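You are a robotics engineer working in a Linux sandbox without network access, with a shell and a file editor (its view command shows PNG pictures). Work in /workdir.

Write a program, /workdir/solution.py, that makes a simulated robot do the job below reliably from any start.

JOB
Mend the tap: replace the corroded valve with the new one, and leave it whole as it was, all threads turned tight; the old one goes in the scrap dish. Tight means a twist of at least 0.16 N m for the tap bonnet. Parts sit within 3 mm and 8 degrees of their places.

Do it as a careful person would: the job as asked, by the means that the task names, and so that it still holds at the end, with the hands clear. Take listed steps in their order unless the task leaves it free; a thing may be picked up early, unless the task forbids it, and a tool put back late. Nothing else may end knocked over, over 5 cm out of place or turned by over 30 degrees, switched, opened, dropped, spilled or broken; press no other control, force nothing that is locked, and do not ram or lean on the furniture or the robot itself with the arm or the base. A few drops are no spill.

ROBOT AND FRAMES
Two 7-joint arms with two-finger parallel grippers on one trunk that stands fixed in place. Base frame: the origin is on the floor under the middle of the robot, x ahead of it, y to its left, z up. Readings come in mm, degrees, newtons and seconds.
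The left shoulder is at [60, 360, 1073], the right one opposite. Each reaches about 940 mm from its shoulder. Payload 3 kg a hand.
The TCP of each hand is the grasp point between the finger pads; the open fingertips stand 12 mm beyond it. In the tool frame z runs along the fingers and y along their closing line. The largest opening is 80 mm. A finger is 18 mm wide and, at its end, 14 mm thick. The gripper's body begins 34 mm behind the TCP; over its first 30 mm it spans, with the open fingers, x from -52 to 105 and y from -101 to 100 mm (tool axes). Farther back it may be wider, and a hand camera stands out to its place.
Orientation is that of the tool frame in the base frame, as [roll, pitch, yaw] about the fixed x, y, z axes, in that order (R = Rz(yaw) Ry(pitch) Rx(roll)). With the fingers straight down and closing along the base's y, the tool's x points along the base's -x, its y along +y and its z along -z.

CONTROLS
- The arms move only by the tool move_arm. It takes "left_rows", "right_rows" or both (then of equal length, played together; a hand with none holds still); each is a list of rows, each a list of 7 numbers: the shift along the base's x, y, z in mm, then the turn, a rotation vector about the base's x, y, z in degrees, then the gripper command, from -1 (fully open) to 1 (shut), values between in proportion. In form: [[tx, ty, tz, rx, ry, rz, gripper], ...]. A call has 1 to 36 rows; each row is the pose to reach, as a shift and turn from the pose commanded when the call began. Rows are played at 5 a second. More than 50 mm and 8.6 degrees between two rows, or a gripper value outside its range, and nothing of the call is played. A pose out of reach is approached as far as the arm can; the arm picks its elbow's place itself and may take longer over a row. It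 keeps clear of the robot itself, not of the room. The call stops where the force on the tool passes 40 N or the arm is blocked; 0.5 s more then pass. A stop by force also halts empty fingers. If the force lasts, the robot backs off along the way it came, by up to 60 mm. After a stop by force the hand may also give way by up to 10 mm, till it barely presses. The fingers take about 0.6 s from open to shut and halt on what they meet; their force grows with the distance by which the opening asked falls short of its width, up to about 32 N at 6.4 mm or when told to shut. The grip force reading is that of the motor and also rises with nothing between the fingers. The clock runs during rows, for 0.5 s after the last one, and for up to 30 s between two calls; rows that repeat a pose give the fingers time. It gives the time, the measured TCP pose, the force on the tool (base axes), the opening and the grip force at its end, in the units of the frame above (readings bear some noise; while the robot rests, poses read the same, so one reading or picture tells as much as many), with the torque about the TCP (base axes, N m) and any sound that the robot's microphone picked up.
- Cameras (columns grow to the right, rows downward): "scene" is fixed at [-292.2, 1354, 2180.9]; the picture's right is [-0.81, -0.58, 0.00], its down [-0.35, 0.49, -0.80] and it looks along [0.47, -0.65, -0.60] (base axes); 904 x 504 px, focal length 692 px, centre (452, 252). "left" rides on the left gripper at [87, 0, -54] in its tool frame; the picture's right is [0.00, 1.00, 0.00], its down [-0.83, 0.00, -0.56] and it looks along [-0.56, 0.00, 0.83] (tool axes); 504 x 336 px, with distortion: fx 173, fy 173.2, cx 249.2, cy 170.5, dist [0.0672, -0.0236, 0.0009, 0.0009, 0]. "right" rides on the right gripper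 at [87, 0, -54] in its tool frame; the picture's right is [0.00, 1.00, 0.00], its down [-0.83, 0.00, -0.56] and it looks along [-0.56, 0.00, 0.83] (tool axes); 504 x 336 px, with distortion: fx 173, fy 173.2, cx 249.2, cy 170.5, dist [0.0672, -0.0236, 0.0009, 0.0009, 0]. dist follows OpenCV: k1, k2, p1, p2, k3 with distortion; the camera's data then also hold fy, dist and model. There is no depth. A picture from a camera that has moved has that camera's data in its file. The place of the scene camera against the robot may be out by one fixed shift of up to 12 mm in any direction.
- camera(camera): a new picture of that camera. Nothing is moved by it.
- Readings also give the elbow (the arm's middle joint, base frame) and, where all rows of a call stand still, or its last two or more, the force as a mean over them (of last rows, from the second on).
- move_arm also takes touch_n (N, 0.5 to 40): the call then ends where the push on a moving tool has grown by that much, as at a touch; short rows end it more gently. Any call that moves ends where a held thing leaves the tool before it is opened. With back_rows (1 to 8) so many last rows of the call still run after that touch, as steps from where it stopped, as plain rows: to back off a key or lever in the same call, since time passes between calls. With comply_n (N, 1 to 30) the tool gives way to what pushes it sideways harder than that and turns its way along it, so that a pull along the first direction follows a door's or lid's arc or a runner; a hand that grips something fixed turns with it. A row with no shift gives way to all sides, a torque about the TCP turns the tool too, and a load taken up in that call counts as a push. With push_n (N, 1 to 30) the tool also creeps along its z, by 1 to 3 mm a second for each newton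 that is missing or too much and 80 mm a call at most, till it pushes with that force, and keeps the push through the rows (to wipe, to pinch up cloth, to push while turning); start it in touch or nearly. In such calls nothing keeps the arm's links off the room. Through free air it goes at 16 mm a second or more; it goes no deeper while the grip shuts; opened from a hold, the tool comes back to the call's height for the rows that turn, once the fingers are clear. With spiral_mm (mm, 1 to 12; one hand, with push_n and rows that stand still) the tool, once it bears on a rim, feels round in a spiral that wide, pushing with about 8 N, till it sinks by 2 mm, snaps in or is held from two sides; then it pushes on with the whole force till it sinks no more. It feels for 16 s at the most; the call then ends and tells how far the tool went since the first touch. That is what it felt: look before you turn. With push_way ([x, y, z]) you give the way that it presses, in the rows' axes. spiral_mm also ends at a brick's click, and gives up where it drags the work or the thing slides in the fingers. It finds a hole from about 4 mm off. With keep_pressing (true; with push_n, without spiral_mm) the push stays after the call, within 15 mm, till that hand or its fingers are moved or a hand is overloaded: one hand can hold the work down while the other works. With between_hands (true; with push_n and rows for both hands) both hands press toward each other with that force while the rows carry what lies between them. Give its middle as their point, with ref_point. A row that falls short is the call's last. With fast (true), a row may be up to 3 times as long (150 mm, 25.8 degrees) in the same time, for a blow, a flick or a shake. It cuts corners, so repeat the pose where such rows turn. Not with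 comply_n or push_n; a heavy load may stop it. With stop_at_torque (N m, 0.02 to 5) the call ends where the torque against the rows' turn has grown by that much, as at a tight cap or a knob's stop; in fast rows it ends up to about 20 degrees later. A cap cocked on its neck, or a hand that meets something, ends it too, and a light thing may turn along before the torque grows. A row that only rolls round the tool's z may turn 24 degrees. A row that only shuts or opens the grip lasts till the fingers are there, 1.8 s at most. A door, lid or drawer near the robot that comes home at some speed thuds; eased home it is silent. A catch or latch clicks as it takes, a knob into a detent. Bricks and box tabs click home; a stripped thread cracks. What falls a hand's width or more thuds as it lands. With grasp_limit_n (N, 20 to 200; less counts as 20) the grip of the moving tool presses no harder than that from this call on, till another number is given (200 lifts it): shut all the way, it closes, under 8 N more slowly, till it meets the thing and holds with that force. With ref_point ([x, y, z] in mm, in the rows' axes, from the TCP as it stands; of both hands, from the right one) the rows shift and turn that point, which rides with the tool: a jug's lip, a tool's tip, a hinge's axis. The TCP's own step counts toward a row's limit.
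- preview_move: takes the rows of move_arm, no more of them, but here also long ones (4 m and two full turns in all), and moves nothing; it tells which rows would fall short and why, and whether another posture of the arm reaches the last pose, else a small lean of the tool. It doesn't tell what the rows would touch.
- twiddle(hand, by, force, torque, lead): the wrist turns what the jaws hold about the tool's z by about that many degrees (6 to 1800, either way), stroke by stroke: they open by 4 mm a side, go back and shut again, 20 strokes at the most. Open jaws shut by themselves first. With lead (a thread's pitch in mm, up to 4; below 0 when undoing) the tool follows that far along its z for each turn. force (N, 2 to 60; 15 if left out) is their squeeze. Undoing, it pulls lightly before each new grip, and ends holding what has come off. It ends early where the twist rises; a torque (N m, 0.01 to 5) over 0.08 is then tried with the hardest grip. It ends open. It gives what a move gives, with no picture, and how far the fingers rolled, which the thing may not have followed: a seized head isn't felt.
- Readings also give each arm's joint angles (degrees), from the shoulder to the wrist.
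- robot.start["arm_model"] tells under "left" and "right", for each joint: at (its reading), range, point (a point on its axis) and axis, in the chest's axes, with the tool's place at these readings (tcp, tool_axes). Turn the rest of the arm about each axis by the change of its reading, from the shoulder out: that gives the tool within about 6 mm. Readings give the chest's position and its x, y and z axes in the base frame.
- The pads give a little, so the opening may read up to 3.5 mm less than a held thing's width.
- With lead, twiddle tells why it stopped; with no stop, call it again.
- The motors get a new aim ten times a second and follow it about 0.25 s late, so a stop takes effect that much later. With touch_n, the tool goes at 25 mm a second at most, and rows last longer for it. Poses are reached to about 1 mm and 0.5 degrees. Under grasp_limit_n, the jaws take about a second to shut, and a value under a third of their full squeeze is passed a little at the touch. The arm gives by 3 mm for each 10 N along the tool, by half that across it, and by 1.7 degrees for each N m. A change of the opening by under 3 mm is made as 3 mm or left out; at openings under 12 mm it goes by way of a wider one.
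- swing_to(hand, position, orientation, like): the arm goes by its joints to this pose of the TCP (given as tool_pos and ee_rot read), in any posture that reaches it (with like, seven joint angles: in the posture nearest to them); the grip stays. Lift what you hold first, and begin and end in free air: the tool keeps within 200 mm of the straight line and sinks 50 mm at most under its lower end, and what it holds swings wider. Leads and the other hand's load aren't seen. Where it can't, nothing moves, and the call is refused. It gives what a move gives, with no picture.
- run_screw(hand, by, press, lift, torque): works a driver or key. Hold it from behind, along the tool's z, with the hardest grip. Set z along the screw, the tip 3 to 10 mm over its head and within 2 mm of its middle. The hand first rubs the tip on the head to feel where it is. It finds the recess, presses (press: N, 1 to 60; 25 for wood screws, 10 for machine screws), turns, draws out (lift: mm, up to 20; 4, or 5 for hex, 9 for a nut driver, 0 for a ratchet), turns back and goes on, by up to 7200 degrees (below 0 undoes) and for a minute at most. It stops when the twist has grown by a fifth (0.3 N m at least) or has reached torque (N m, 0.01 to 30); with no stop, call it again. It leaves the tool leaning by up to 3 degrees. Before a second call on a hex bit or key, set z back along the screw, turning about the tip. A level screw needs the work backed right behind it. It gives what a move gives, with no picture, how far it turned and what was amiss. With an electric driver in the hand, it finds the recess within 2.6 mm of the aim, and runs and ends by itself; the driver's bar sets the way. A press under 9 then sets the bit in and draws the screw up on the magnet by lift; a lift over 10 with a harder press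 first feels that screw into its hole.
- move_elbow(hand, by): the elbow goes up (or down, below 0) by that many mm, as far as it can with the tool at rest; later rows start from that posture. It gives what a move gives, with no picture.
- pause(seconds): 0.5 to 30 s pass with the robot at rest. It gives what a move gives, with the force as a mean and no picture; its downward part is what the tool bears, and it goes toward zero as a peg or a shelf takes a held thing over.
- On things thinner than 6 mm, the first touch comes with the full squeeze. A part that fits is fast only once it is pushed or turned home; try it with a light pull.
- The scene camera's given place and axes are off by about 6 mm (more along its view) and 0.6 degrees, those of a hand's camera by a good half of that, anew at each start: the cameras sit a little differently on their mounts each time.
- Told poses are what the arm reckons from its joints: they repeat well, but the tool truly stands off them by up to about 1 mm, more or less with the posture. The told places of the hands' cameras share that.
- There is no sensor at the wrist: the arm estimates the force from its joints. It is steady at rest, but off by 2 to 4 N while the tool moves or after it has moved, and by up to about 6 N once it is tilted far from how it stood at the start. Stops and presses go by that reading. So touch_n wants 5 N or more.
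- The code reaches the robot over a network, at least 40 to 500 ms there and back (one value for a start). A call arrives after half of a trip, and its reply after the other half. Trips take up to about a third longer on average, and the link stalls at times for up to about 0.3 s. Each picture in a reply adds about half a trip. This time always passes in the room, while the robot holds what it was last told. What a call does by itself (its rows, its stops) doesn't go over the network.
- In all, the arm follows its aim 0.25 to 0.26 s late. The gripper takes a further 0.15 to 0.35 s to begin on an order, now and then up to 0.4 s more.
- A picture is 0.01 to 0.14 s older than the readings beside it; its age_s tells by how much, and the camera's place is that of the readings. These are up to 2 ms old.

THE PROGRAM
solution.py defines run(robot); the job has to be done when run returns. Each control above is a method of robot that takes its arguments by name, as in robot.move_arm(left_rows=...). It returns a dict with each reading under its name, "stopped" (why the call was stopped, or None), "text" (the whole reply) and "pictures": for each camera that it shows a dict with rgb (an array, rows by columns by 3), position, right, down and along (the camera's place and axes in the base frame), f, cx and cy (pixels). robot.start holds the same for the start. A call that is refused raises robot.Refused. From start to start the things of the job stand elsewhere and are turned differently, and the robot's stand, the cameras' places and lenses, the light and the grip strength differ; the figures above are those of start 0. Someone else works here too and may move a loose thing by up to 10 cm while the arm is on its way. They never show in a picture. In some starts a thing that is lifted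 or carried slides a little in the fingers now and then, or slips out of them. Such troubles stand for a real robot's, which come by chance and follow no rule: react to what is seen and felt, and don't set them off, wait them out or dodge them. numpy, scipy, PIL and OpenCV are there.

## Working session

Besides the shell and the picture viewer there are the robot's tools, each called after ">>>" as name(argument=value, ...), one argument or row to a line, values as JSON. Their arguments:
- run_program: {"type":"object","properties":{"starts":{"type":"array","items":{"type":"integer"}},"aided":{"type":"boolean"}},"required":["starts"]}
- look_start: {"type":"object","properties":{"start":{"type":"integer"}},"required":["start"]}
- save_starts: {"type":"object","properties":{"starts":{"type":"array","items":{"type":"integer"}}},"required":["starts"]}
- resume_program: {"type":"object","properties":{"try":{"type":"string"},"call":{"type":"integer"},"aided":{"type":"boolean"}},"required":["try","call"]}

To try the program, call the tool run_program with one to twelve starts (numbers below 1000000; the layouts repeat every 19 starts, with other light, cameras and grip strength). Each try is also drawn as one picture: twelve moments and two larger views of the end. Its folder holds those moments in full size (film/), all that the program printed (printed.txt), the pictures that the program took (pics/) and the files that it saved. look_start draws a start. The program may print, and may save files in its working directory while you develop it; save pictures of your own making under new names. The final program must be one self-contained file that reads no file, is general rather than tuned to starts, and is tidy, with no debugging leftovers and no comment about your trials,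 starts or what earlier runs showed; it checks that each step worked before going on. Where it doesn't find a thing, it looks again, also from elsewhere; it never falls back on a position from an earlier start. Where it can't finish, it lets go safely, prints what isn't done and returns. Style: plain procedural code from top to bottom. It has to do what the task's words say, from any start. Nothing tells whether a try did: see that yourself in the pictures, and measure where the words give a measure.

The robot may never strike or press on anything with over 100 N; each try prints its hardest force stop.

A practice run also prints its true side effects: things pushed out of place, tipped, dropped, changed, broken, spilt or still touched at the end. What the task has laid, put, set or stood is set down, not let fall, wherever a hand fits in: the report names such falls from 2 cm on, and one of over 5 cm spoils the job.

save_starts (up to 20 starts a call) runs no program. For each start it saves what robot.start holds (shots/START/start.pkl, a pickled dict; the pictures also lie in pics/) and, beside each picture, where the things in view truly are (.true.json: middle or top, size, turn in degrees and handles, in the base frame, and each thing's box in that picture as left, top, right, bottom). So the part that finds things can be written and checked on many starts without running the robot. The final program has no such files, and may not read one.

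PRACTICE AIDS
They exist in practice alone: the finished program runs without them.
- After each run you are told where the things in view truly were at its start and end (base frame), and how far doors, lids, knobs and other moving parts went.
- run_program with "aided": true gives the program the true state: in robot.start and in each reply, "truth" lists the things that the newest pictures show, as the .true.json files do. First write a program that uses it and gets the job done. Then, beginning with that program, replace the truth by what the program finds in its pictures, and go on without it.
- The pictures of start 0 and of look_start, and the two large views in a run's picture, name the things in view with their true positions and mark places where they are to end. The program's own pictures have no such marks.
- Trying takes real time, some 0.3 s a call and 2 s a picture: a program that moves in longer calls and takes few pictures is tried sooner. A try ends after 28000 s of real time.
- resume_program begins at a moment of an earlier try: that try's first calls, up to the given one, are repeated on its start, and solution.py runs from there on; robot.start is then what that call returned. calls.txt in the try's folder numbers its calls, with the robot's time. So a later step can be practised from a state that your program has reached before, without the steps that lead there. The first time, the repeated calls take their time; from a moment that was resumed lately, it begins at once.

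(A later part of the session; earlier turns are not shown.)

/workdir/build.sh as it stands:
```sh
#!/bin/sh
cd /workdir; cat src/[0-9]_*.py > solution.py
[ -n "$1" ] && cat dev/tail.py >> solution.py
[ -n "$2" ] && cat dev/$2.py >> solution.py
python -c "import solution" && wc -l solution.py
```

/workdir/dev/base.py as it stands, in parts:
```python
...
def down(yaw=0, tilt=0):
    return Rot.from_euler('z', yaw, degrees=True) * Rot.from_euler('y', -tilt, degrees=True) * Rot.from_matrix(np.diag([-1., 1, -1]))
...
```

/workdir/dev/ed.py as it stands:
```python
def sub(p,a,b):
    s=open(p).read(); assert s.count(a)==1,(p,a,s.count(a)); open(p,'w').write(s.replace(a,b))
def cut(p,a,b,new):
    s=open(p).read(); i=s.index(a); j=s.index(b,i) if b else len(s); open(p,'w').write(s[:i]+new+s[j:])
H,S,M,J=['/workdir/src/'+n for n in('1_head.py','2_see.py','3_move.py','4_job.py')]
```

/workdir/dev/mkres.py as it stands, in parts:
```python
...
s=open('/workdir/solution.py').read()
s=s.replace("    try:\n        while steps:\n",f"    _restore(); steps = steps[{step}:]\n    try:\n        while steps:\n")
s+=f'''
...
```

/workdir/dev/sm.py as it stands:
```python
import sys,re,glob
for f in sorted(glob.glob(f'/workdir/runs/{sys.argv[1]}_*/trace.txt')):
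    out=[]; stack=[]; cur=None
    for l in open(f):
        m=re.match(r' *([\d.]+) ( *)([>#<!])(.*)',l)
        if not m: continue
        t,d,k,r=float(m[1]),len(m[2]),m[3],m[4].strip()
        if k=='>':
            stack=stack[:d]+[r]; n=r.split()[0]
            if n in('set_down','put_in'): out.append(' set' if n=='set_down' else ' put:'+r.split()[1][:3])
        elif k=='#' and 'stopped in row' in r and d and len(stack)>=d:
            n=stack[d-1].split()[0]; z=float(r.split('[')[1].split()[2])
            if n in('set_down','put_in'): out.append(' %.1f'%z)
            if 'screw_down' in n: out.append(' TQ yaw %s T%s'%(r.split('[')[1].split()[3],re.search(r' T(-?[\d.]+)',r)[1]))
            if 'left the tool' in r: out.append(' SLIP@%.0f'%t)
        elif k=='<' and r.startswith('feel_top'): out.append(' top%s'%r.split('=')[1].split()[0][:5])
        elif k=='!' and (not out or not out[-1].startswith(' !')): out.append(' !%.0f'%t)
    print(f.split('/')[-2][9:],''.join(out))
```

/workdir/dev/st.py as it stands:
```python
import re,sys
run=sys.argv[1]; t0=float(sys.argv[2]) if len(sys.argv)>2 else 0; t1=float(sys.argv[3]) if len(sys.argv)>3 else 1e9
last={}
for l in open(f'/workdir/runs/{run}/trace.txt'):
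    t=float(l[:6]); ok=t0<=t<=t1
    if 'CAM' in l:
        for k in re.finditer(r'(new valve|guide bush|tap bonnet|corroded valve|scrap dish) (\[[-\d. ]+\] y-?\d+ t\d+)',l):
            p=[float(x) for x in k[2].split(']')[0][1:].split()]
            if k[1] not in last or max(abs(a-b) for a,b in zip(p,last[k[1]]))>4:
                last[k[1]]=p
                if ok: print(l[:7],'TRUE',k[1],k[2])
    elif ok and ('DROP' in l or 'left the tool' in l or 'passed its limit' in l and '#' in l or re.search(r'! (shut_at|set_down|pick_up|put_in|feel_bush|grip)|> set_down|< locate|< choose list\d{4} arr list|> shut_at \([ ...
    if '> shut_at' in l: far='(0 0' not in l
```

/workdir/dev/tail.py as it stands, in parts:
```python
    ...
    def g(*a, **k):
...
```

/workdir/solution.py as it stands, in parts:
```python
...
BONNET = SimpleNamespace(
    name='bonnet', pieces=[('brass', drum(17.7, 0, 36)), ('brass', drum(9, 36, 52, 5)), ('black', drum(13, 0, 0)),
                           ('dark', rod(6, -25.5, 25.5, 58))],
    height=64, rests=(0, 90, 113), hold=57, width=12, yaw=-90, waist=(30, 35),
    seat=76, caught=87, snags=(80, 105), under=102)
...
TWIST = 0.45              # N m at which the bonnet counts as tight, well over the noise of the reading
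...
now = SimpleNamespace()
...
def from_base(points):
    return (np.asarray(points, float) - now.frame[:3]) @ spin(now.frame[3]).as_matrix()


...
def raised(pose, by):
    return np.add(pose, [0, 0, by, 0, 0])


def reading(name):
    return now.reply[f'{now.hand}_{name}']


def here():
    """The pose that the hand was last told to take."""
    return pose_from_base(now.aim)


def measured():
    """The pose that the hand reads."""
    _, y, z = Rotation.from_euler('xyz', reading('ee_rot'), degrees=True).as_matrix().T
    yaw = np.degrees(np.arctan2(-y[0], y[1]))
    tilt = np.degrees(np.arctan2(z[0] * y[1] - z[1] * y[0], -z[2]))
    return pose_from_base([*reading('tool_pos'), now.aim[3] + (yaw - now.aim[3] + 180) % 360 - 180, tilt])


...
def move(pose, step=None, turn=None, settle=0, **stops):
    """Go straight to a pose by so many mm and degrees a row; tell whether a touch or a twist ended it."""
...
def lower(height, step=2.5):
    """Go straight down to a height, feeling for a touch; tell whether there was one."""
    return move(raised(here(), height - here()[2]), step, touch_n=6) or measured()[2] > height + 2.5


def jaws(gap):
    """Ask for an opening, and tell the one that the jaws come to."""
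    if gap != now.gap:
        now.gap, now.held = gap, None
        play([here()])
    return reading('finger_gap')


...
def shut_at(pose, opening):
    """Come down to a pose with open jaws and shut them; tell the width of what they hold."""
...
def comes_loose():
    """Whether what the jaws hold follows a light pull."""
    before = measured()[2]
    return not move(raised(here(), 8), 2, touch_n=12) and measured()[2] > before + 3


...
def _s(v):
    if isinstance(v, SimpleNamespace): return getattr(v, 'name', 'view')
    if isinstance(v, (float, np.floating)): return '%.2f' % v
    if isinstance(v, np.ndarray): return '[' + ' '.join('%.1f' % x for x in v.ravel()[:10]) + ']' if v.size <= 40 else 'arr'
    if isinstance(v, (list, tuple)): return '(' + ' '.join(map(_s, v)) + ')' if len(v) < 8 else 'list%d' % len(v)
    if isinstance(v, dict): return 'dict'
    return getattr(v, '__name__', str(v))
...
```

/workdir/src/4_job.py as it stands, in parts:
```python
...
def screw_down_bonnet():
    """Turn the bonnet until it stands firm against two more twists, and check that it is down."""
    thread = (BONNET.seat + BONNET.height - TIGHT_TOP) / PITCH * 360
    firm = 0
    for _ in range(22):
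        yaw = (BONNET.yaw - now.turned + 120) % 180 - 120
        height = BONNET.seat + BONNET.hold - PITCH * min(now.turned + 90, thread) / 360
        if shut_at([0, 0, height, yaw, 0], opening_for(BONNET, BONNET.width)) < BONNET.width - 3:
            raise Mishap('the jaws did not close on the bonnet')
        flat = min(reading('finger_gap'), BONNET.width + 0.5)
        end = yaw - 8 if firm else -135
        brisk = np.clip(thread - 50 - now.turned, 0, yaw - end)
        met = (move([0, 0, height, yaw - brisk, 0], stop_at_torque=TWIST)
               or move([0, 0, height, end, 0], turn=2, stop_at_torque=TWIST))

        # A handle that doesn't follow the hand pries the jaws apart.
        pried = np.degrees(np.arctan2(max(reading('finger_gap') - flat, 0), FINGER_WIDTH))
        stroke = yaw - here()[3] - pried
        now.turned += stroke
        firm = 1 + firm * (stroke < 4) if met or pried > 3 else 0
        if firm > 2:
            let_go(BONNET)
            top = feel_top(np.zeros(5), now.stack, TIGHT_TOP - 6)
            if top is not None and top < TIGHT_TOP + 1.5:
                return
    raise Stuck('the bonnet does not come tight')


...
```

>>> run_program(
  starts=[212,219,222,223,224,225,226,227,228,229,230,231],
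)

```text
start 212: the program ran to its end; ended at 594 s after 379 calls; force stops 0; side effects: none; picture: runs/037_start212/film.png
truly, at the start (base frame, mm): new valve middle [451.0, 114.0, 762.0], turned 153.0 degrees; tap bonnet middle [380.0, 90.0, 842.0], turned -90.0 degrees; scrap top [410.0, -180.0, 744.0], turned -90.0 degrees; siphon leaflet middle [571.0, 440.0, 873.0], turned 90.0 degrees; tap leaflet middle [587.0, -23.0, 873.0], turned -87.0 degrees; siphon flask middle [770.0, -160.0, 823.0], turned -90.0 degrees; ice tube middle [770.0, -80.0, 786.0], turned -90.0 degrees; square iron post middle [770.0, 15.0, 813.0], turned 90.0 degrees; scrap dish middle [410.0, -180.0, 751.0], turned -90.0 degrees; parts holder middle [770.0, -78.0, 768.0], turned 90.0 degrees; ring arm middle [760.0, 425.0, 746.0], turned 90.0 degrees; siphon foot middle [770.0, 190.0, 768.0], turned 90.0 degrees
truly, at the end (base frame, mm): tap bonnet middle [380.0, 90.0, 842.0], turned -107.0 degrees; corroded valve middle [412.0, -181.0, 766.0], turned -105.0 degrees; scrap top [410.0, -180.0, 744.0], turned -90.0 degrees; tap leaflet middle [587.0, -23.0, 873.0], turned -87.0 degrees; scrap dish middle [410.0, -180.0, 751.0], turned -90.0 degrees; siphon leaflet middle [571.0, 440.0, 873.0], turned 90.0 degrees
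The tap is mended.

start 219: the program ran to its end; ended at 585 s after 359 calls; force stops 0; side effects: none; picture: runs/037_start219/film.png
truly, at the start (base frame, mm): new valve middle [733.0, 13.0, 762.0], turned 146.0 degrees; tap bonnet middle [680.0, 190.0, 842.0], turned -90.0 degrees; scrap top [710.0, -80.0, 744.0], turned -90.0 degrees; scrap dish middle [710.0, -80.0, 751.0], turned -90.0 degrees
truly, at the end (base frame, mm): guide bush middle [680.0, 190.0, 820.0], turned -90.0 degrees; tap bonnet middle [680.0, 190.0, 842.0], turned -91.0 degrees; corroded valve middle [709.0, -80.0, 766.0], turned -105.0 degrees; scrap top [710.0, -80.0, 744.0], turned -90.0 degrees; tap leaflet middle [886.0, 58.0, 873.0], turned -93.0 degrees; scrap dish middle [710.0, -80.0, 751.0], turned -90.0 degrees; siphon leaflet middle [871.0, 540.0, 873.0], turned 90.0 degrees
The tap is mended.

start 222: the program ran to its end; ended at 585 s after 356 calls; force stops 0; side effects: none; picture: runs/037_start222/film.png
truly, at the start (base frame, mm): new valve middle [784.0, 18.0, 762.0], turned -134.0 degrees; tap bonnet middle [730.0, 140.0, 842.0], turned -90.0 degrees; scrap top [760.0, -130.0, 744.0], turned -90.0 degrees; scrap dish middle [760.0, -130.0, 751.0], turned -90.0 degrees
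truly, at the end (base frame, mm): new valve middle [730.0, 140.0, 820.0], turned -119.0 degrees; guide bush middle [731.0, 140.0, 820.0], turned -90.0 degrees; tap bonnet middle [730.0, 140.0, 842.0], turned -91.0 degrees; corroded valve middle [766.0, -132.0, 766.0], turned -105.0 degrees; scrap top [760.0, -130.0, 744.0], turned -90.0 degrees; tap leaflet middle [932.0, 25.0, 873.0], turned -91.0 degrees; scrap dish middle [760.0, -130.0, 751.0], turned -90.0 degrees; siphon leaflet middle [921.0, 490.0, 873.0], turned 90.0 degrees
The tap is mended.

start 223: the program ran to its end; ended at 562 s after 379 calls; force stops 0; side effects: none; picture: runs/037_start223/film.png
truly, at the start (base frame, mm): new valve middle [537.0, -85.0, 762.0], turned 64.0 degrees; tap bonnet middle [680.0, 90.0, 842.0], turned -90.0 degrees; scrap top [686.0, -96.0, 744.0], turned 148.0 degrees; scrap dish middle [686.0, -96.0, 751.0], turned 148.0 degrees
truly, at the end (base frame, mm): new valve middle [679.0, 90.0, 820.0], turned 64.0 degrees; guide bush middle [680.0, 89.0, 820.0], turned -88.0 degrees; tap bonnet middle [680.0, 90.0, 842.0], turned -91.0 degrees; corroded valve middle [680.0, -93.0, 751.0], turned -119.0 degrees; scrap top [686.0, -96.0, 744.0], turned 148.0 degrees; tap leaflet middle [881.0, -48.0, 873.0], turned -89.0 degrees; scrap dish middle [686.0, -96.0, 751.0], turned 148.0 degrees; siphon leaflet middle [871.0, 440.0, 873.0], turned 90.0 degrees; square iron post middle [1070.0, 15.0, 813.0], turned 90.0 degrees
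Mishap: the corroded valve slipped out of the fingers.
The tap is mended.

start 224: the program ran to its end; ended at 661 s after 371 calls; force stops 0; side effects: none; picture: runs/037_start224/film.png
truly, at the start (base frame, mm): new valve middle [607.0, -42.0, 762.0], turned 121.0 degrees; tap bonnet middle [680.0, 240.0, 842.0], turned -90.0 degrees; scrap top [710.0, -30.0, 744.0], turned -90.0 degrees; scrap dish middle [710.0, -30.0, 751.0], turned -90.0 degrees
truly, at the end (base frame, mm): new valve middle [680.0, 240.0, 820.0], turned 121.0 degrees; guide bush middle [680.0, 240.0, 820.0], turned -90.0 degrees; tap bonnet middle [680.0, 240.0, 842.0], turned -91.0 degrees; corroded valve middle [712.0, -30.0, 766.0], turned -71.0 degrees; scrap top [710.0, -30.0, 744.0], turned -90.0 degrees; tap leaflet middle [898.0, 91.0, 873.0], turned -91.0 degrees; scrap dish middle [710.0, -30.0, 751.0], turned -90.0 degrees; siphon leaflet middle [871.0, 590.0, 873.0], turned 90.0 degrees; square iron post middle [1070.0, 165.0, 813.0], turned 90.0 degrees
Mishap: the corroded valve slipped out of the fingers.
The tap is mended.

start 225: the program ran to its end; ended at 618 s after 402 calls; force stops 0; side effects: none; picture: runs/037_start225/film.png
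truly, at the start (base frame, mm): new valve middle [644.0, 26.0, 762.0], turned 169.0 degrees; tap bonnet middle [730.0, 90.0, 842.0], turned -90.0 degrees; scrap top [600.0, -75.0, 744.0], turned 96.0 degrees; scrap dish middle [600.0, -75.0, 751.0], turned 96.0 degrees
truly, at the end (base frame, mm): tap bonnet middle [730.0, 90.0, 842.0], turned -91.0 degrees; corroded valve middle [600.0, -77.0, 766.0], turned -105.0 degrees; scrap top [600.0, -75.0, 744.0], turned 96.0 degrees; tap leaflet middle [911.0, -92.0, 873.0], turned -91.0 degrees; scrap dish middle [600.0, -75.0, 751.0], turned 96.0 degrees; siphon leaflet middle [921.0, 440.0, 873.0], turned 90.0 degrees
Mishap: the guide bush is not felt where it is seen.
The tap is mended.

start 226: the program ran to its end; ended at 598 s after 356 calls; force stops 0; side effects: none; picture: runs/037_start226/film.png
truly, at the start (base frame, mm): new valve middle [802.0, 59.0, 762.0], turned 56.0 degrees; tap bonnet middle [730.0, 140.0, 842.0], turned -90.0 degrees; scrap top [664.0, -22.0, 744.0], turned 58.0 degrees; scrap dish middle [664.0, -22.0, 751.0], turned 58.0 degrees
truly, at the end (base frame, mm): guide bush middle [730.0, 140.0, 820.0], turned -91.0 degrees; tap bonnet middle [730.0, 140.0, 842.0], turned -91.0 degrees; corroded valve middle [664.0, -23.0, 766.0], turned -105.0 degrees; scrap top [664.0, -22.0, 744.0], turned 58.0 degrees; tap leaflet middle [939.0, 12.0, 873.0], turned -91.0 degrees; scrap dish middle [664.0, -22.0, 751.0], turned 58.0 degrees; siphon leaflet middle [921.0, 490.0, 873.0], turned 90.0 degrees
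The tap is mended.

start 227: the program ran to its end; ended at 625 s after 332 calls; force stops 0; side effects: none; picture: runs/037_start227/film.png
truly, at the start (base frame, mm): new valve middle [569.0, -143.0, 762.0], turned 129.0 degrees; tap bonnet middle [680.0, 90.0, 842.0], turned -90.0 degrees; scrap top [710.0, -180.0, 744.0], turned -90.0 degrees; scrap dish middle [710.0, -180.0, 751.0], turned -90.0 degrees; siphon leaflet middle [871.0, 440.0, 873.0], turned 90.0 degrees
truly, at the end (base frame, mm): guide bush middle [680.0, 90.0, 820.0], turned -90.0 degrees; tap bonnet middle [680.0, 90.0, 842.0], turned -91.0 degrees; corroded valve middle [715.0, -180.0, 766.0], turned -93.0 degrees; scrap top [711.0, -181.0, 744.0], turned -90.0 degrees; tap leaflet middle [875.0, -79.0, 873.0], turned -90.0 degrees; scrap dish middle [711.0, -181.0, 751.0], turned -90.0 degrees; siphon leaflet middle [871.0, 440.0, 873.0], turned 90.0 degrees; square iron post middle [1070.0, 15.0, 813.0], turned 90.0 degrees
The tap is mended.

start 228: the program ran to its end; ended at 640 s after 380 calls; force stops 0; side effects: none; picture: runs/037_start228/film.png
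truly, at the start (base frame, mm): new valve middle [651.0, 87.0, 762.0], turned -177.0 degrees; tap bonnet middle [730.0, 140.0, 842.0], turned -90.0 degrees; scrap top [684.0, -100.0, 744.0], turned -83.0 degrees; scrap dish middle [684.0, -100.0, 751.0], turned -83.0 degrees; tap leaflet middle [872.0, 37.0, 873.0], turned -91.0 degrees
truly, at the end (base frame, mm): new valve middle [730.0, 140.0, 820.0], turned -177.0 degrees; guide bush middle [730.0, 140.0, 820.0], turned -90.0 degrees; tap bonnet middle [730.0, 140.0, 842.0], turned -91.0 degrees; corroded valve middle [684.0, -101.0, 766.0], turned -106.0 degrees; scrap top [684.0, -100.0, 744.0], turned -83.0 degrees; tap leaflet middle [872.0, 37.0, 873.0], turned -91.0 degrees; scrap dish middle [684.0, -100.0, 751.0], turned -83.0 degrees; siphon leaflet middle [921.0, 490.0, 873.0], turned 90.0 degrees
Mishap: the corroded valve slipped out of the fingers.
The tap is mended.

start 229: the program ran to its end; ended at 651 s after 346 calls; force stops 0; side effects: none; picture: runs/037_start229/film.png
truly, at the start (base frame, mm): new valve middle [590.0, -20.0, 762.0], turned 103.0 degrees; tap bonnet middle [730.0, 140.0, 842.0], turned -90.0 degrees; scrap top [753.0, -70.0, 744.0], turned -88.0 degrees; scrap dish middle [753.0, -70.0, 751.0], turned -88.0 degrees
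truly, at the end (base frame, mm): guide bush middle [730.0, 139.0, 820.0], turned -90.0 degrees; tap bonnet middle [730.0, 140.0, 842.0], turned -91.0 degrees; corroded valve middle [755.0, -71.0, 766.0], turned -105.0 degrees; scrap top [753.0, -70.0, 744.0], turned -88.0 degrees; tap leaflet middle [939.0, -1.0, 873.0], turned -87.0 degrees; scrap dish middle [753.0, -70.0, 751.0], turned -88.0 degrees; siphon leaflet middle [921.0, 490.0, 873.0], turned 90.0 degrees
The tap is mended.

start 230: the program ran to its end; ended at 587 s after 389 calls; force stops 0; side effects: none; picture: runs/037_start230/film.png
truly, at the start (base frame, mm): new valve middle [546.0, 11.0, 762.0], turned 55.0 degrees; tap bonnet middle [680.0, 190.0, 842.0], turned -90.0 degrees; scrap top [710.0, -80.0, 744.0], turned -90.0 degrees; scrap dish middle [710.0, -80.0, 751.0], turned -90.0 degrees
truly, at the end (base frame, mm): new valve middle [680.0, 190.0, 820.0], turned 55.0 degrees; guide bush middle [680.0, 190.0, 820.0], turned -89.0 degrees; tap bonnet middle [680.0, 190.0, 842.0], turned -91.0 degrees; corroded valve middle [711.0, -81.0, 766.0], turned -105.0 degrees; scrap top [710.0, -80.0, 744.0], turned -90.0 degrees; tap leaflet middle [890.0, 82.0, 873.0], turned -93.0 degrees; scrap dish middle [710.0, -80.0, 751.0], turned -90.0 degrees; siphon leaflet middle [871.0, 540.0, 873.0], turned 90.0 degrees
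Mishap: the jaws did not close on the bonnet.
The tap is mended.

start 231: the program ran to its end; ended at 576 s after 391 calls; force stops 0; side effects: none; picture: runs/037_start231/film.png
truly, at the start (base frame, mm): new valve middle [451.0, 114.0, 762.0], turned 153.0 degrees; tap bonnet middle [380.0, 90.0, 842.0], turned -90.0 degrees; scrap top [410.0, -180.0, 744.0], turned -90.0 degrees; siphon leaflet middle [571.0, 440.0, 873.0], turned 90.0 degrees; siphon flask middle [770.0, -160.0, 823.0], turned -90.0 degrees; tap leaflet middle [587.0, -23.0, 873.0], turned -87.0 degrees; ice tube middle [770.0, -80.0, 786.0], turned -90.0 degrees; square iron post middle [770.0, 15.0, 813.0], turned 90.0 degrees; parts holder middle [770.0, -78.0, 768.0], turned 90.0 degrees; tube stopper middle [770.0, -33.0, 757.0], turned -90.0 degrees
truly, at the end (base frame, mm): tap bonnet middle [380.0, 90.0, 842.0], turned -91.0 degrees; corroded valve middle [410.0, -182.0, 766.0], turned -105.0 degrees; scrap top [410.0, -180.0, 744.0], turned -90.0 degrees; tap leaflet middle [587.0, -23.0, 873.0], turned -87.0 degrees; scrap dish middle [410.0, -180.0, 751.0], turned -90.0 degrees; siphon leaflet middle [571.0, 440.0, 873.0], turned 90.0 degrees
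Mishap: the new valve slipped out of the fingers.
The tap is mended.
```

```bash
cd /workdir && python dev/sm.py 037 | cut -c1-250; echo; awk '/> fit bonnet/{p=1} p' runs/037_start212/trace.txt | grep -E '#|put_in|screw|< locate' | grep -v CAM | cut -c1-100 | sed 's/  */ /g' | awk 'NR>8' | head -75
```

```text
212  set 57.9 top89.80 set 21.1 top101.7 set 40.6 set 40.0 put:new 93.3 top101.9 top18.80 put:gui 92.0 top89.90 put:bon 140.1 140.5 142.5 141.9 142.5 140.4 140.6 top139.8 TQ yaw -107.0 T0.14 TQ yaw -107.1 T0.21 TQ yaw -107.7 T0.31 top134.0
219  set 58.0 top90.10 set 20.8 top102.0 set 40.8 set 32.8 put:new 112.8 93.9 top101.8 top18.90 put:gui 92.7 top89.80 put:bon 134.8 top139.8 TQ yaw -91.7 T0.11 TQ yaw -91.7 T0.26 TQ yaw -92.2 T0.47 top133.9
222  set 57.9 top90.00 set 21.1 top102.2 set 41.3 set 32.9 put:new 94.0 top102.0 top18.90 put:gui 92.3 top90.00 put:bon 134.1 top140.1 TQ yaw -94.7 T0.39 TQ yaw -96.1 T0.40 TQ yaw -95.8 T0.56 top134.2
223  set 58.2 top89.90 set 20.8 top102.2 set 111.6 SLIP@206 !206 set 16.9 put:new 112.5 94.1 top101.9 top18.90 put:gui 92.8 top90.00 put:bon 134.3 top140.0 TQ yaw -92.6 T0.22 TQ yaw -92.9 T0.25 TQ yaw -93.0 T0.31 top133.9
224  set 58.5 top90.20 set 21.5 top102.2 set 130.2 SLIP@245 !245 set 38.6 put:new 94.1 top102.2 top18.90 put:gui 93.0 top89.90 put:bon 134.8 top140.2 TQ yaw -91.6 T0.19 TQ yaw -92.5 T0.18 TQ yaw -92.9 T0.25 top134.2
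225  set 58.2 top90.00 set 20.8 top101.9 set 41.1 set 32.5 put:new 94.1 top101.9 !335 set 18.2 top18.90 put:gui 92.3 top90.00 put:bon 133.8 top140.1 TQ yaw -91.7 T0.36 TQ yaw -92.2 T0.06 TQ yaw -93.1 T0.20 top134.1
226  set 57.8 top89.70 set 20.8 top101.7 set 40.4 set 40.1 put:new 93.9 top101.7 top18.70 put:gui 92.2 top89.70 put:bon 133.7 top139.9 TQ yaw -91.6 T0.15 TQ yaw -91.8 T0.15 TQ yaw -92.2 T0.08 top133.9
227  set 58.0 top90.10 set 21.2 top101.9 set 42.3 put:new 93.1 top102.0 top19.00 put:gui 92.4 top89.90 put:bon 134.7 top140.4 TQ yaw -91.2 T0.12 TQ yaw -91.4 T0.18 TQ yaw -91.9 T0.06 top134.0
228  set 58.3 top90.00 set 21.6 top102.0 set 130.2 SLIP@231 !231 top103.3 set 42.4 set 32.8 put:new 93.6 top101.9 top19.20 put:gui 92.0 top89.80 put:bon 134.0 top140.1 TQ yaw -92.1 T0.27 TQ yaw -94.3 T0.13 TQ yaw -94.4 T0.09 top134.1
229  set 57.7 top89.70 set 21.1 top101.6 set 41.8 put:new 93.4 top101.8 top18.70 put:gui 92.4 top89.70 put:bon 134.0 top139.8 TQ yaw -91.5 T-0.03 TQ yaw -91.6 T0.08 TQ yaw -92.1 T0.06 top133.9
230  set 57.9 top89.60 set 21.0 top101.8 set 40.7 put:new 93.6 top101.7 top18.50 put:gui 99.7 99.7 100.0 99.7 92.9 top89.80 !368 set 56.6 put:bon 134.0 top139.8 TQ yaw -91.9 T0.11 TQ yaw -92.6 T0.31 TQ yaw -92.8 T0.26 top133.8
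231  set 57.2 top92.00 set 24.2 top113.0 set 52.2 set 63.5 SLIP@252 !252 set 40.4 put:new 93.7 top101.9 top18.60 put:gui 92.3 top89.60 put:bon 134.0 top139.8 TQ yaw -92.1 T0.16 TQ yaw -92.3 T0.17 TQ yaw -92.4 T0.19 top134.0

 392.5 #269 [-71.1 -284.5 139.2 -2.2 0.0] e[-0.2 0.2 0.2] g69.6 F[0.5 -1.5 -2.2] T0.03 
 393.6 #270 [-70.7 -285.0 91.7 -2.5 -0.0] e[0.2 -0.3 -0.3] g69.6 F[1.0 -2.0 -0.7] T-0.02 
 396.0 #271 [-71.0 -284.7 56.4 -2.5 -0.0] e[-0.1 -0.0 -0.6] g69.6 F[0.9 -1.4 0.7] T-0.07 
 396.9 #272 [-70.9 -284.6 56.7 -2.5 -0.0] e[0.0 0.1 -0.3] g69.6 F[1.0 -1.3 0.8] T-0.07 
 398.7 #273 [-71.0 -284.6 56.6 -2.5 -0.0] e[-0.1 0.1 -0.4] g52.0 F[0.7 -1.0 0.4] T-0.03 
 399.9 #274 [-71.0 -284.6 56.6 -2.5 -0.0] e[-0.1 0.1 -0.4] g70.1 F[0.8 -1.1 0.4] T-0.06 
 401.8 #275 [-71.2 -284.5 56.9 -92.5 -0.2] e[-0.3 0.2 -0.1] g70.1 F[-0.1 -1.4 -1.1] T-0.02 
 403.6 #276 [-71.0 -284.7 58.2 -92.4 -0.1] e[-0.1 -0.0 1.2] g11.7 F[0.8 -1.7 2.2] T-0.04 
 405.1 #277 [-71.0 -284.2 154.4 -92.4 -0.3] e[-0.1 0.5 -0.3] g11.7 F[-0.4 -1.3 -0.5] T0.10 
 408.2 #278 [-0.2 -0.5 173.8 -90.0 -0.1] e[-0.2 -0.5 -0.2] g11.5 F[0.0 -3.4 -1.2] T-0.02 
 408.2 > put_in bonnet
 409.0 #279 [-0.3 -0.1 178.2 -90.0 -0.1] e[-0.3 -0.1 0.2] g11.5 F[0.6 -2.7 -2.7] T0.09 
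 410.3 #280 [-0.3 -0.0 178.2 -90.0 -0.1] e[-0.3 -0.0 0.2] g11.5 F[0.5 -2.7 -2.7] T0.10 
 415.1 #281 [0.1 -0.0 140.1 -90.0 -0.1] e g11.5 F[-0.5 -1.3 -0.6] T0.19 stopped in row 21 (left h
 415.9 #282 [-0.2 -0.3 144.1 -90.0 -0.1] e[-0.2 -0.3 0.0] g11.5 F[0.0 -2.0 -2.2] T-0.02 
 417.4 #283 [-0.4 0.9 144.1 -90.0 -0.1] e[-0.4 -0.3 0.0] g11.5 F[0.7 -2.7 -3.0] T0.00 
 418.9 #284 [-0.3 1.0 140.5 -90.0 -0.2] e g11.5 F[1.6 -2.0 0.2] T-0.04 stopped in row 4 (left han
 419.7 #285 [-0.3 1.0 144.5 -90.0 -0.1] e[-0.3 -0.2 0.0] g11.5 F[0.5 -2.4 -1.0] T0.11 
 421.2 #286 [0.2 -1.1 144.0 -90.0 -0.1] e[0.2 0.1 -0.5] g11.5 F[0.1 -1.2 -0.7] T0.05 
 422.5 #287 [0.0 -1.2 142.5 -90.0 -0.1] e g11.5 F[0.3 -0.6 0.9] T-0.05 stopped in row 3 (left han
 423.3 #288 [0.0 -1.1 146.3 -90.0 -0.1] e[0.0 0.1 -0.2] g11.5 F[0.3 -1.3 -2.4] T0.05 
 424.8 #289 [-1.0 0.7 146.8 -90.0 -0.1] e[0.0 0.1 0.3] g11.5 F[0.8 -1.0 -2.0] T0.00 
 426.2 #290 [-0.9 0.8 141.9 -90.0 -0.1] e g11.5 F[2.5 -0.5 -1.4] T-0.01 stopped in row 4 (left ha
 427.1 #291 [-1.2 0.9 146.0 -90.0 -0.1] e[-0.2 0.3 0.1] g11.5 F[1.3 0.0 -2.3] T0.08 
 428.5 #292 [1.1 -0.8 146.1 -90.0 -0.1] e[0.1 -0.2 0.2] g11.5 F[0.1 0.5 -1.1] T0.09 
 430.1 #293 [1.0 -1.1 142.5 -90.0 -0.2] e g11.5 F[0.7 -0.2 1.0] T0.06 stopped in row 5 (left hand
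 430.9 #294 [1.2 -0.9 146.4 -90.0 -0.1] e[0.2 -0.3 -0.1] g11.5 F[0.0 -0.3 -1.9] T-0.01 
 432.4 #295 [1.4 0.0 146.1 -90.0 -0.1] e[0.4 -0.6 -0.4] g11.5 F[-0.3 -0.4 -1.1] T-0.01 
 434.0 #296 [0.4 -0.0 140.4 -90.0 -0.2] e g11.5 F[0.8 -3.5 -1.1] T0.18 stopped in row 5 (left han
 434.9 #297 [1.3 0.8 144.2 -89.9 0.0] e[0.3 0.2 -0.2] g11.5 F[0.0 -1.8 -1.7] T0.07 
 436.3 #298 [-1.2 -0.4 144.2 -90.0 -0.1] e[-0.2 0.2 -0.2] g11.5 F[-0.6 -1.4 -2.3] T-0.02 
 437.8 #299 [-1.0 -0.4 140.6 -90.0 -0.1] e g11.5 F[-0.2 -3.1 0.1] T0.10 stopped in row 4 (left ha
 439.0 #300 [-1.0 -0.4 140.6 -90.0 -0.2] e[0.0 0.2 0.0] g69.8 F[-1.0 -3.3 -0.1] T0.11 
 439.9 #301 [-1.6 -0.6 171.0 -90.0 -0.1] e[-0.6 -0.0 0.4] g69.8 F[0.9 -1.1 -1.3] T-0.03 
 442.9 #302 [-0.6 -0.0 171.2 0.1 0.0] e[-0.6 -0.0 0.6] g69.8 F[0.6 -1.6 0.3] T-0.01 
 443.8 #303 [-0.6 -0.1 169.0 -0.1 0.0] e[-0.6 -0.1 -0.0] g69.8 F[1.7 -1.3 -0.1] T0.07 
 445.4 #304 [-0.6 -0.1 169.0 -0.1 0.0] e[-0.6 -0.1 -0.0] g0.0 F[1.7 -1.2 -0.2] T0.09 
 448.0 #305 [-0.3 -0.3 151.8 -0.1 0.0] e g0.0 F[0.1 -1.6 2.1] T0.09 stopped in row 10 (left hand
 448.8 #306 [-0.3 -0.0 159.6 -0.1 0.0] e[-0.3 -0.0 -0.2] g0.0 F[1.7 -1.7 -0.4] T0.04 
 448.8 > attempt screw_down_bonnet
 448.8 > screw_down_bonnet 
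 450.7 #307 [-0.4 -0.1 159.8 -0.1 -0.1] e[-0.4 -0.1 0.0] g69.8 F[1.6 -2.3 -0.6] T-0.03 
 451.5 #308 [-0.6 -0.3 168.2 -0.1 -0.1] e[-0.6 -0.3 0.6] g69.8 F[1.3 -2.4 -2.2] T-0.02 
 453.2 #309 [0.2 -0.2 167.7 -90.4 -0.1] e[0.2 -0.2 0.1] g69.8 F[-1.1 -2.5 -0.3] T0.05 
 455.6 #310 [0.2 -0.5 132.7 -90.0 -0.1] e[0.2 -0.5 0.1] g69.8 F[0.7 -1.4 0.9] T0.01 
 456.5 #311 [0.2 -0.5 132.8 -90.0 -0.1] e[0.2 -0.5 0.2] g69.8 F[0.7 -1.4 0.8] T0.01 
 457.9 #312 [0.1 -0.5 134.1 -89.9 -0.0] e[0.1 -0.5 1.5] g11.8 F[-1.0 -1.1 2.5] T0.01 
 459.2 #313 [-0.3 -0.2 134.0 -134.9 0.1] e[-0.3 -0.2 1.4] g11.8 F[0.7 -1.7 2.1] T0.02 
 460.6 #314 [-0.2 -0.2 132.4 -135.0 0.1] e[-0.2 -0.2 -0.2] g70.4 F[1.0 -1.6 -1.1] T0.00 
 465.5 #315 [0.2 -0.1 132.5 29.5 0.1] e[0.2 -0.1 0.0] g70.4 F[-0.2 -1.6 -0.8] T0.11 
 466.7 #316 [0.5 0.0 132.5 44.9 0.1] e[0.5 -0.0 0.1] g70.4 F[0.6 -1.0 -1.0] T-0.02 
 468.4 #317 [0.3 -0.0 134.0 44.9 0.0] e[0.3 -0.0 1.6] g11.8 F[-0.7 -0.4 3.4] T0.01 
 470.8 #318 [0.2 -0.0 133.4 -117.0 0.0] e[0.2 -0.0 1.0] g11.8 F[-0.9 -1.9 2.3] T-0.07 
 471.6 #319 [0.1 -0.0 133.3 -134.9 0.0] e[0.1 -0.0 0.9] g11.8 F[-0.2 -2.9 1.3] T0.09 
 473.1 #320 [0.1 -0.0 132.4 -135.0 0.0] e[0.1 -0.0 -0.0] g70.2 F[1.1 -3.8 -1.3] T-0.02 
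 477.9 #321 [-0.4 -0.4 131.7 29.4 0.1] e[-0.4 -0.4 -0.1] g70.2 F[0.3 -0.8 0.6] T0.01 
 479.2 #322 [-0.3 -0.0 131.8 44.8 0.1] e[-0.3 -0.0 0.1] g70.2 F[-0.9 -1.4 -0.6] T0.09 
 480.9 #323 [-0.1 -0.5 133.2 44.8 0.1] e[-0.1 -0.5 1.5] g11.8 F[-0.8 -1.7 3.1] T-0.05 
 483.3 #324 [0.3 0.4 132.4 -116.9 0.1] e[0.3 0.4 0.7] g11.8 F[-1.4 2.3 3.2] T0.00 
 484.1 #325 [0.4 0.3 132.3 -134.9 0.1] e[0.4 0.3 0.6] g11.8 F[1.3 2.7 2.3] T0.07 
 486.2 #326 [0.4 0.3 132.3 -134.9 0.1] e[0.4 0.3 0.6] g70.2 F[0.9 -0.8 -1.0] T0.11 
 491.1 #327 [-0.5 0.1 130.5 29.7 -0.1] e[-0.5 0.1 -0.5] g70.2 F[0.0 -2.0 -0.7] T0.05 
 492.3 #328 [-0.3 0.3 130.5 45.0 0.2] e[-0.3 0.3 -0.4] g70.2 F[0.1 -2.1 -1.5] T0.01 
 493.9 #329 [-0.0 -0.1 132.4 45.0 0.2] e[-0.0 -0.1 1.5] g11.8 F[-1.6 -0.5 3.7] T-0.02 
 496.4 #330 [0.2 -0.0 131.7 -117.2 0.2] e[0.2 -0.0 0.8] g11.8 F[-0.1 -0.7 3.4] T0.02 
 497.2 #331 [0.2 -0.1 131.6 -135.2 0.2] e[0.2 -0.1 0.7] g11.8 F[0.2 -0.5 2.9] T-0.05 
 498.9 #332 [0.2 -0.0 131.1 -135.0 0.2] e[0.2 -0.0 0.2] g70.1 F[0.4 -2.8 -0.3] T-0.06 
 503.7 #333 [-0.3 0.4 129.5 29.4 0.1] e[-0.3 0.4 -0.8] g70.1 F[0.0 -0.1 1.3] T0.13 
 505.0 #334 [-0.2 0.1 130.0 44.9 0.2] e[-0.2 0.1 -0.2] g70.1 F[-0.7 -2.0 -0.9] T0.00 
 506.6 #335 [0.1 -0.1 131.5 44.9 0.2] e[0.1 -0.1 1.3] g11.8 F[-0.3 -2.4 3.3] T0.06 
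 509.1 #336 [0.4 0.1 130.8 -117.2 0.1] e[0.4 0.1 0.6] g11.8 F[1.7 -0.2 2.4] T0.04 
 509.9 #337 [0.4 0.1 130.7 -135.1 0.1] e[0.4 0.1 0.5] g11.8 F[0.6 -1.0 2.3] T-0.05 
 511.6 #338 [-0.0 -0.1 130.0 -134.8 0.1] e[-0.0 -0.1 -0.2] g69.8 F[0.4 -1.2 0.1] T0.08 
 516.4 #339 [-0.4 -0.1 129.5 29.6 0.0] e[-0.4 -0.1 -0.0] g69.8 F[0.6 -1.7 -0.4] T0.02 
 517.7 #340 [-0.2 -0.0 129.5 45.2 -0.0] e[-0.2 -0.0 0.1] g69.8 F[0.4 -2.1 -1.6] T-0.04 
```

```bash
cd /workdir && python dev/st.py 037_start230 | cut -c1-140 | tail -12; python dev/st.py 037_start223 | cut -c1-140 | head -14
```

```text
 357.8 > shut_at (-19.86 315.24 57 -1.13 0) 70
 367.6 < shut_at = 0.50 (0.0s)
 367.6 ! grip Mishap('the jaws did not close on the bonnet')
 378.7 < locate = [41.6 347.0 32.0 181.7 0.0] (1.2s)
 378.7 > shut_at (41.63 347.04 54.00 -88.32 0.00) 34.00
 388.4 < shut_at = 12.90 (0.0s)
 389.8 > set_down [-20.0 315.0 54.0 -90.0 0.0]
 409.9 < locate = [-20.1 314.6 32.0 182.2 0.0] (1.2s)
 409.9 > shut_at (-20.10 314.62 57 2.15 0) 70
 419.9 < shut_at = 52.30 (0.0s)
 419.9 > shut_at (-20.10 314.62 57 -87.85 0) 70
 424.6 < shut_at = 12.50 (0.0s)
 134.1 > set_down [-45.0 315.0 57.0 -90.0 0.0]
 164.0 > set_down [-70.0 165.0 21.5 0.0 0.0]
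 186.0 < locate = [5.7 -186.0 11.0 147.1 0.0] (0.9s)
 201.3 > set_down (5.69 -185.96 41.00 30.00 0.00)
 205.5 #137 [-37.5 -63.2 111.6 10.4 -0.2] e g0.0 F[-2.0 0.7 0.0] T0.10 stopped in row 4 (left hand): the held thing left
 205.5 ! set_down Mishap('the corroded valve slipped out of the fingers')
 217.0 < locate = [5.5 -185.8 11.0 147.8 0.0] (0.9s)
 242.5 < locate = [-91.7 -33.4 7.0 189.1 97.0] (2.1s)
 242.5 > shut_at (-102.46 -35.10 13.00 9.08 0.00) 30.00
 252.8 < shut_at = 8.10 (0.0s)
 254.2 > set_down (-11.95 -175.74 17.00 -30.00 0.00)
 273.5 < locate = [4.7 -185.7 11.0 148.1 0.0] (1.1s)
 281.8 < locate = [-1.1 -182.5 11.0 150.9 97.0] (1.0s)
 290.9 < locate = [-142.7 -174.4 22.0 0.0 0.0] (1.2s)
```

```bash
cd /workdir && python - <<'E'
import re,glob,numpy as np
n=0
for f in sorted(glob.glob('runs/*/trace.txt')):
    T=open(f).read()
    if '> screw_down_bonnet' not in T or int(f[5:8])<22: continue
    a,b=T.split('> screw_down_bonnet',1)
    y=[float(m) for m in re.findall(r'#\d+ \[\S+ \S+ \S+ (\S+) \S+\] e g\S+ F\[[^\]]*\] T\S+ stopped in row \d+ \(left hand\): the torque',b)]
    seg=a[a.rfind('> attempt fit bonnet'):]
    last=seg[max(seg.rfind('> put_in bonnet'),0):]
    z=re.findall(r'#\d+ \[\S+ \S+ (\S+) (\S+) \S+\] e g(\S+) F[^\n]*stopped',last.split('> let_go')[0].split('> over_seat')[0])
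    clean=len(z)==1 and abs(float(z[0][0])-134.3)<1.2 and '> let_go' in last
    n+=1
    if not clean or not y or abs(y[-1]+93)>4: print(f[5:-10].replace('start',''),'clean' if clean else 'odd',[q[0] for q in z][:7],'letgo' if '> let_go' in last else 'FELL',y[-3:])
print(n)
E
```

```text
022_116 clean ['134.6'] letgo [-100.9, -101.5, -120.4]
022_118 odd ['141.4'] letgo [-91.2, -91.1, -91.0]
022_119 odd ['133.1'] letgo [-91.6, -92.2]
023_116 clean ['134.4'] letgo [-95.8, -99.4]
025_4 odd ['135.6'] letgo [-92.1, -92.2, -92.5]
026_10 odd ['135.9'] letgo [-95.8, -96.3, -96.6]
026_6 clean ['134.4'] letgo [-94.0, -94.2, -97.3]
026_8 odd ['135.6'] letgo [-91.7, -91.6, -92.0]
030_123 odd ['138.4', '138.8', '140.8', '140.8', '140.6', '138.5', '140.3'] letgo [-109.1, -109.0, -109.6]
030_5 odd ['137.3', '137.6', '139.6', '138.0', '138.4', '138.1', '140.0'] letgo [-126.1, -110.9]
031_12 clean ['134.0'] letgo [-96.2, -95.8, -98.5]
032_12 clean ['135.0'] letgo [-91.0, -94.4, -98.3]
033_200 clean ['134.2'] letgo [-97.0, -97.4]
033_203 odd ['138.9', '138.9', '140.6', '138.9', '139.1', '139.2', '141.2'] letgo [-92.9, -92.3, -91.3]
037_212 odd ['140.1', '140.5', '142.5', '141.9', '142.5', '140.4', '140.6'] letgo [-107.0, -107.1, -107.7]
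87
```

```bash
cd /workdir/dev && python mkres.py 037_start212 -1 9 "_probe()" && cat >> ../solution.py <<'E'
def _truth(tag):
    r = now.robot.camera(camera='left')
    print(tag, 'hand', _s(measured()), 'T %.2f' % reading('torque')[2], [(_s(from_base(t['centre'])), t['yaw'], t['tilt']) for t in r['truth'] if t['name'] == 'tap bonnet'])
def _probe():
    now.stack = 140
    _truth('let go')
    print(shut_at([0, 0, 133, -90, 0], 70)); _truth('gripped')
    print('loose', comes_loose()); _truth('pulled')
    move([0, 0, 133, -90, 0])
    for yaw in (-70, -50):
        print('stop', move([0, 0, 133, yaw, 0], turn=2, stop_at_torque=TWIST), 'loose', comes_loose()); _truth('back')
        move(raised(here(), 133 - here()[2]))
    print('touch', lower(128)); _truth('pressed')
    jaws(70)
    BONNET.yaw = -50
E
sed -i 's/^    _restore(); steps/    _restore(); steps/' ../solution.py; python -c "import sys; sys.path.insert(0,'..'); import solution"
```

```text
1235 solution.py
82455
```

>>> resume_program(
  try="037_start212",
  call=300,
  aided=true,
)

```text
start 212: the program ran to its end; ended at 599 s after 90 calls; force stops 0; side effects: none; picture: runs/038_start212/film.png
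truly, at the start (base frame, mm): new valve middle [451.0, 114.0, 762.0], turned 153.0 degrees; tap bonnet middle [380.0, 90.0, 842.0], turned -90.0 degrees; scrap top [410.0, -180.0, 744.0], turned -90.0 degrees; siphon leaflet middle [571.0, 440.0, 873.0], turned 90.0 degrees; tap leaflet middle [587.0, -23.0, 873.0], turned -87.0 degrees; siphon flask middle [770.0, -160.0, 823.0], turned -90.0 degrees; ice tube middle [770.0, -80.0, 786.0], turned -90.0 degrees; square iron post middle [770.0, 15.0, 813.0], turned 90.0 degrees; scrap dish middle [410.0, -180.0, 751.0], turned -90.0 degrees; parts holder middle [770.0, -78.0, 768.0], turned 90.0 degrees; ring arm middle [760.0, 425.0, 746.0], turned 90.0 degrees; siphon foot middle [770.0, 190.0, 768.0], turned 90.0 degrees
truly, at the end (base frame, mm): tap bonnet middle [380.0, 90.0, 842.0], turned -53.0 degrees; corroded valve middle [412.0, -181.0, 766.0], turned -105.0 degrees; scrap top [410.0, -180.0, 744.0], turned -90.0 degrees; tap leaflet middle [587.0, -23.0, 873.0], turned -87.0 degrees; scrap dish middle [410.0, -180.0, 751.0], turned -90.0 degrees; siphon leaflet middle [571.0, 440.0, 873.0], turned 90.0 degrees
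let go hand [-1.0 -0.6 140.8 -90.0 -0.2] T 0.11 [('[0.2 0.6 107.3]', -90.0, 0)]
12.3
gripped hand [0.1 -0.1 133.8 -90.0 0.4] T 0.00 [('[0.2 0.6 107.3]', -90.0, 0)]
loose True
pulled hand [-0.1 0.2 140.6 -90.0 0.3] T -0.04 [('[0.2 0.6 114.3]', -90.0, 0)]
stop True loose False
back hand [0.2 -0.0 134.1 -88.0 0.4] T 0.04 [('[0.2 0.6 107.3]', -88.0, 0)]
stop False loose True
back hand [0.3 -0.1 141.1 -50.0 0.1] T -0.01 [('[-0.8 0.6 114.3]', -50.0, 0)]
touch True
pressed hand [0.4 -0.0 134.2 -50.0 0.1] T 0.08 [('[0.2 0.6 107.3]', -50.0, 0)]
The tap is mended.
```

```bash
cd /workdir/dev && python - <<'E'
from ed import *
sub(J,"""        flat = min(reading('finger_gap'), BONNET.width + 0.5)
""","""        if not now.turned:
            lower(height - 5, 2)
            move([0, 0, height, yaw, 0])
        flat = min(reading('finger_gap'), BONNET.width + 0.5)
""")
sub(J,'''"""Turn the bonnet until it stands firm against two more twists, and check that it is down."""''','''"""Press the bonnet into its thread, turn it until it stands firm against two more twists, and feel its height."""''')
E
python mkres.py 037_start212 -1 9 "now.stack = 140"
```

```text
1238 solution.py
82583
```

>>> resume_program(
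  try="037_start212",
  call=306,
  aided=true,
)

```text
start 212: the program ran to its end; ended at 599 s after 74 calls; force stops 0; side effects: none; picture: runs/039_start212/film.png
truly, at the start (base frame, mm): new valve middle [451.0, 114.0, 762.0], turned 153.0 degrees; tap bonnet middle [380.0, 90.0, 842.0], turned -90.0 degrees; scrap top [410.0, -180.0, 744.0], turned -90.0 degrees; siphon leaflet middle [571.0, 440.0, 873.0], turned 90.0 degrees; tap leaflet middle [587.0, -23.0, 873.0], turned -87.0 degrees; siphon flask middle [770.0, -160.0, 823.0], turned -90.0 degrees; ice tube middle [770.0, -80.0, 786.0], turned -90.0 degrees; square iron post middle [770.0, 15.0, 813.0], turned 90.0 degrees; scrap dish middle [410.0, -180.0, 751.0], turned -90.0 degrees; parts holder middle [770.0, -78.0, 768.0], turned 90.0 degrees; ring arm middle [760.0, 425.0, 746.0], turned 90.0 degrees; siphon foot middle [770.0, 190.0, 768.0], turned 90.0 degrees
truly, at the end (base frame, mm): tap bonnet middle [380.0, 90.0, 842.0], turned -106.0 degrees; corroded valve middle [412.0, -181.0, 766.0], turned -105.0 degrees; scrap top [410.0, -180.0, 744.0], turned -90.0 degrees; tap leaflet middle [587.0, -23.0, 873.0], turned -87.0 degrees; scrap dish middle [410.0, -180.0, 751.0], turned -90.0 degrees; siphon leaflet middle [571.0, 440.0, 873.0], turned 90.0 degrees
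The tap is mended.
```

```bash
cd /workdir/dev && python - <<'E'
from ed import *
sub(J,"""        if not now.turned:
            lower(height - 5, 2)
            move([0, 0, height, yaw, 0])
""","""        if not now.turned:
            if comes_loose():
                lower(height - 5, 2)
            move([0, 0, height, yaw, 0])
""")
sub(J,'''"""Press the bonnet into its thread, turn it until it stands firm against two more twists, and feel its height."""''','''"""Seat the bonnet anew if its thread hasn't caught, turn it until it stands firm thrice, and feel its height."""''')
E
python mkres.py 037_start212 -1 9 "now.stack = 140"
```

```text
1239 solution.py
82616
```

>>> resume_program(
  try="037_start212",
  call=306,
  aided=true,
)

```text
start 212: the program ran to its end; ended at 597 s after 76 calls; force stops 0; side effects: none; picture: runs/040_start212/film.png
truly, at the start (base frame, mm): new valve middle [451.0, 114.0, 762.0], turned 153.0 degrees; tap bonnet middle [380.0, 90.0, 842.0], turned -90.0 degrees; scrap top [410.0, -180.0, 744.0], turned -90.0 degrees; siphon leaflet middle [571.0, 440.0, 873.0], turned 90.0 degrees; tap leaflet middle [587.0, -23.0, 873.0], turned -87.0 degrees; siphon flask middle [770.0, -160.0, 823.0], turned -90.0 degrees; ice tube middle [770.0, -80.0, 786.0], turned -90.0 degrees; square iron post middle [770.0, 15.0, 813.0], turned 90.0 degrees; scrap dish middle [410.0, -180.0, 751.0], turned -90.0 degrees; parts holder middle [770.0, -78.0, 768.0], turned 90.0 degrees; ring arm middle [760.0, 425.0, 746.0], turned 90.0 degrees; siphon foot middle [770.0, 190.0, 768.0], turned 90.0 degrees
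truly, at the end (base frame, mm): tap bonnet middle [380.0, 90.0, 842.0], turned -91.0 degrees; corroded valve middle [412.0, -181.0, 766.0], turned -105.0 degrees; scrap top [410.0, -180.0, 744.0], turned -90.0 degrees; tap leaflet middle [587.0, -23.0, 873.0], turned -87.0 degrees; scrap dish middle [410.0, -180.0, 751.0], turned -90.0 degrees; siphon leaflet middle [571.0, 440.0, 873.0], turned 90.0 degrees
The tap is mended.
```

```bash
cd /workdir && ./build.sh dev && awk 'length>120 {print FILENAME": "FNR": "length}' src/*.py; cp -r src dev/src_v7
```

```text
1239 solution.py
```

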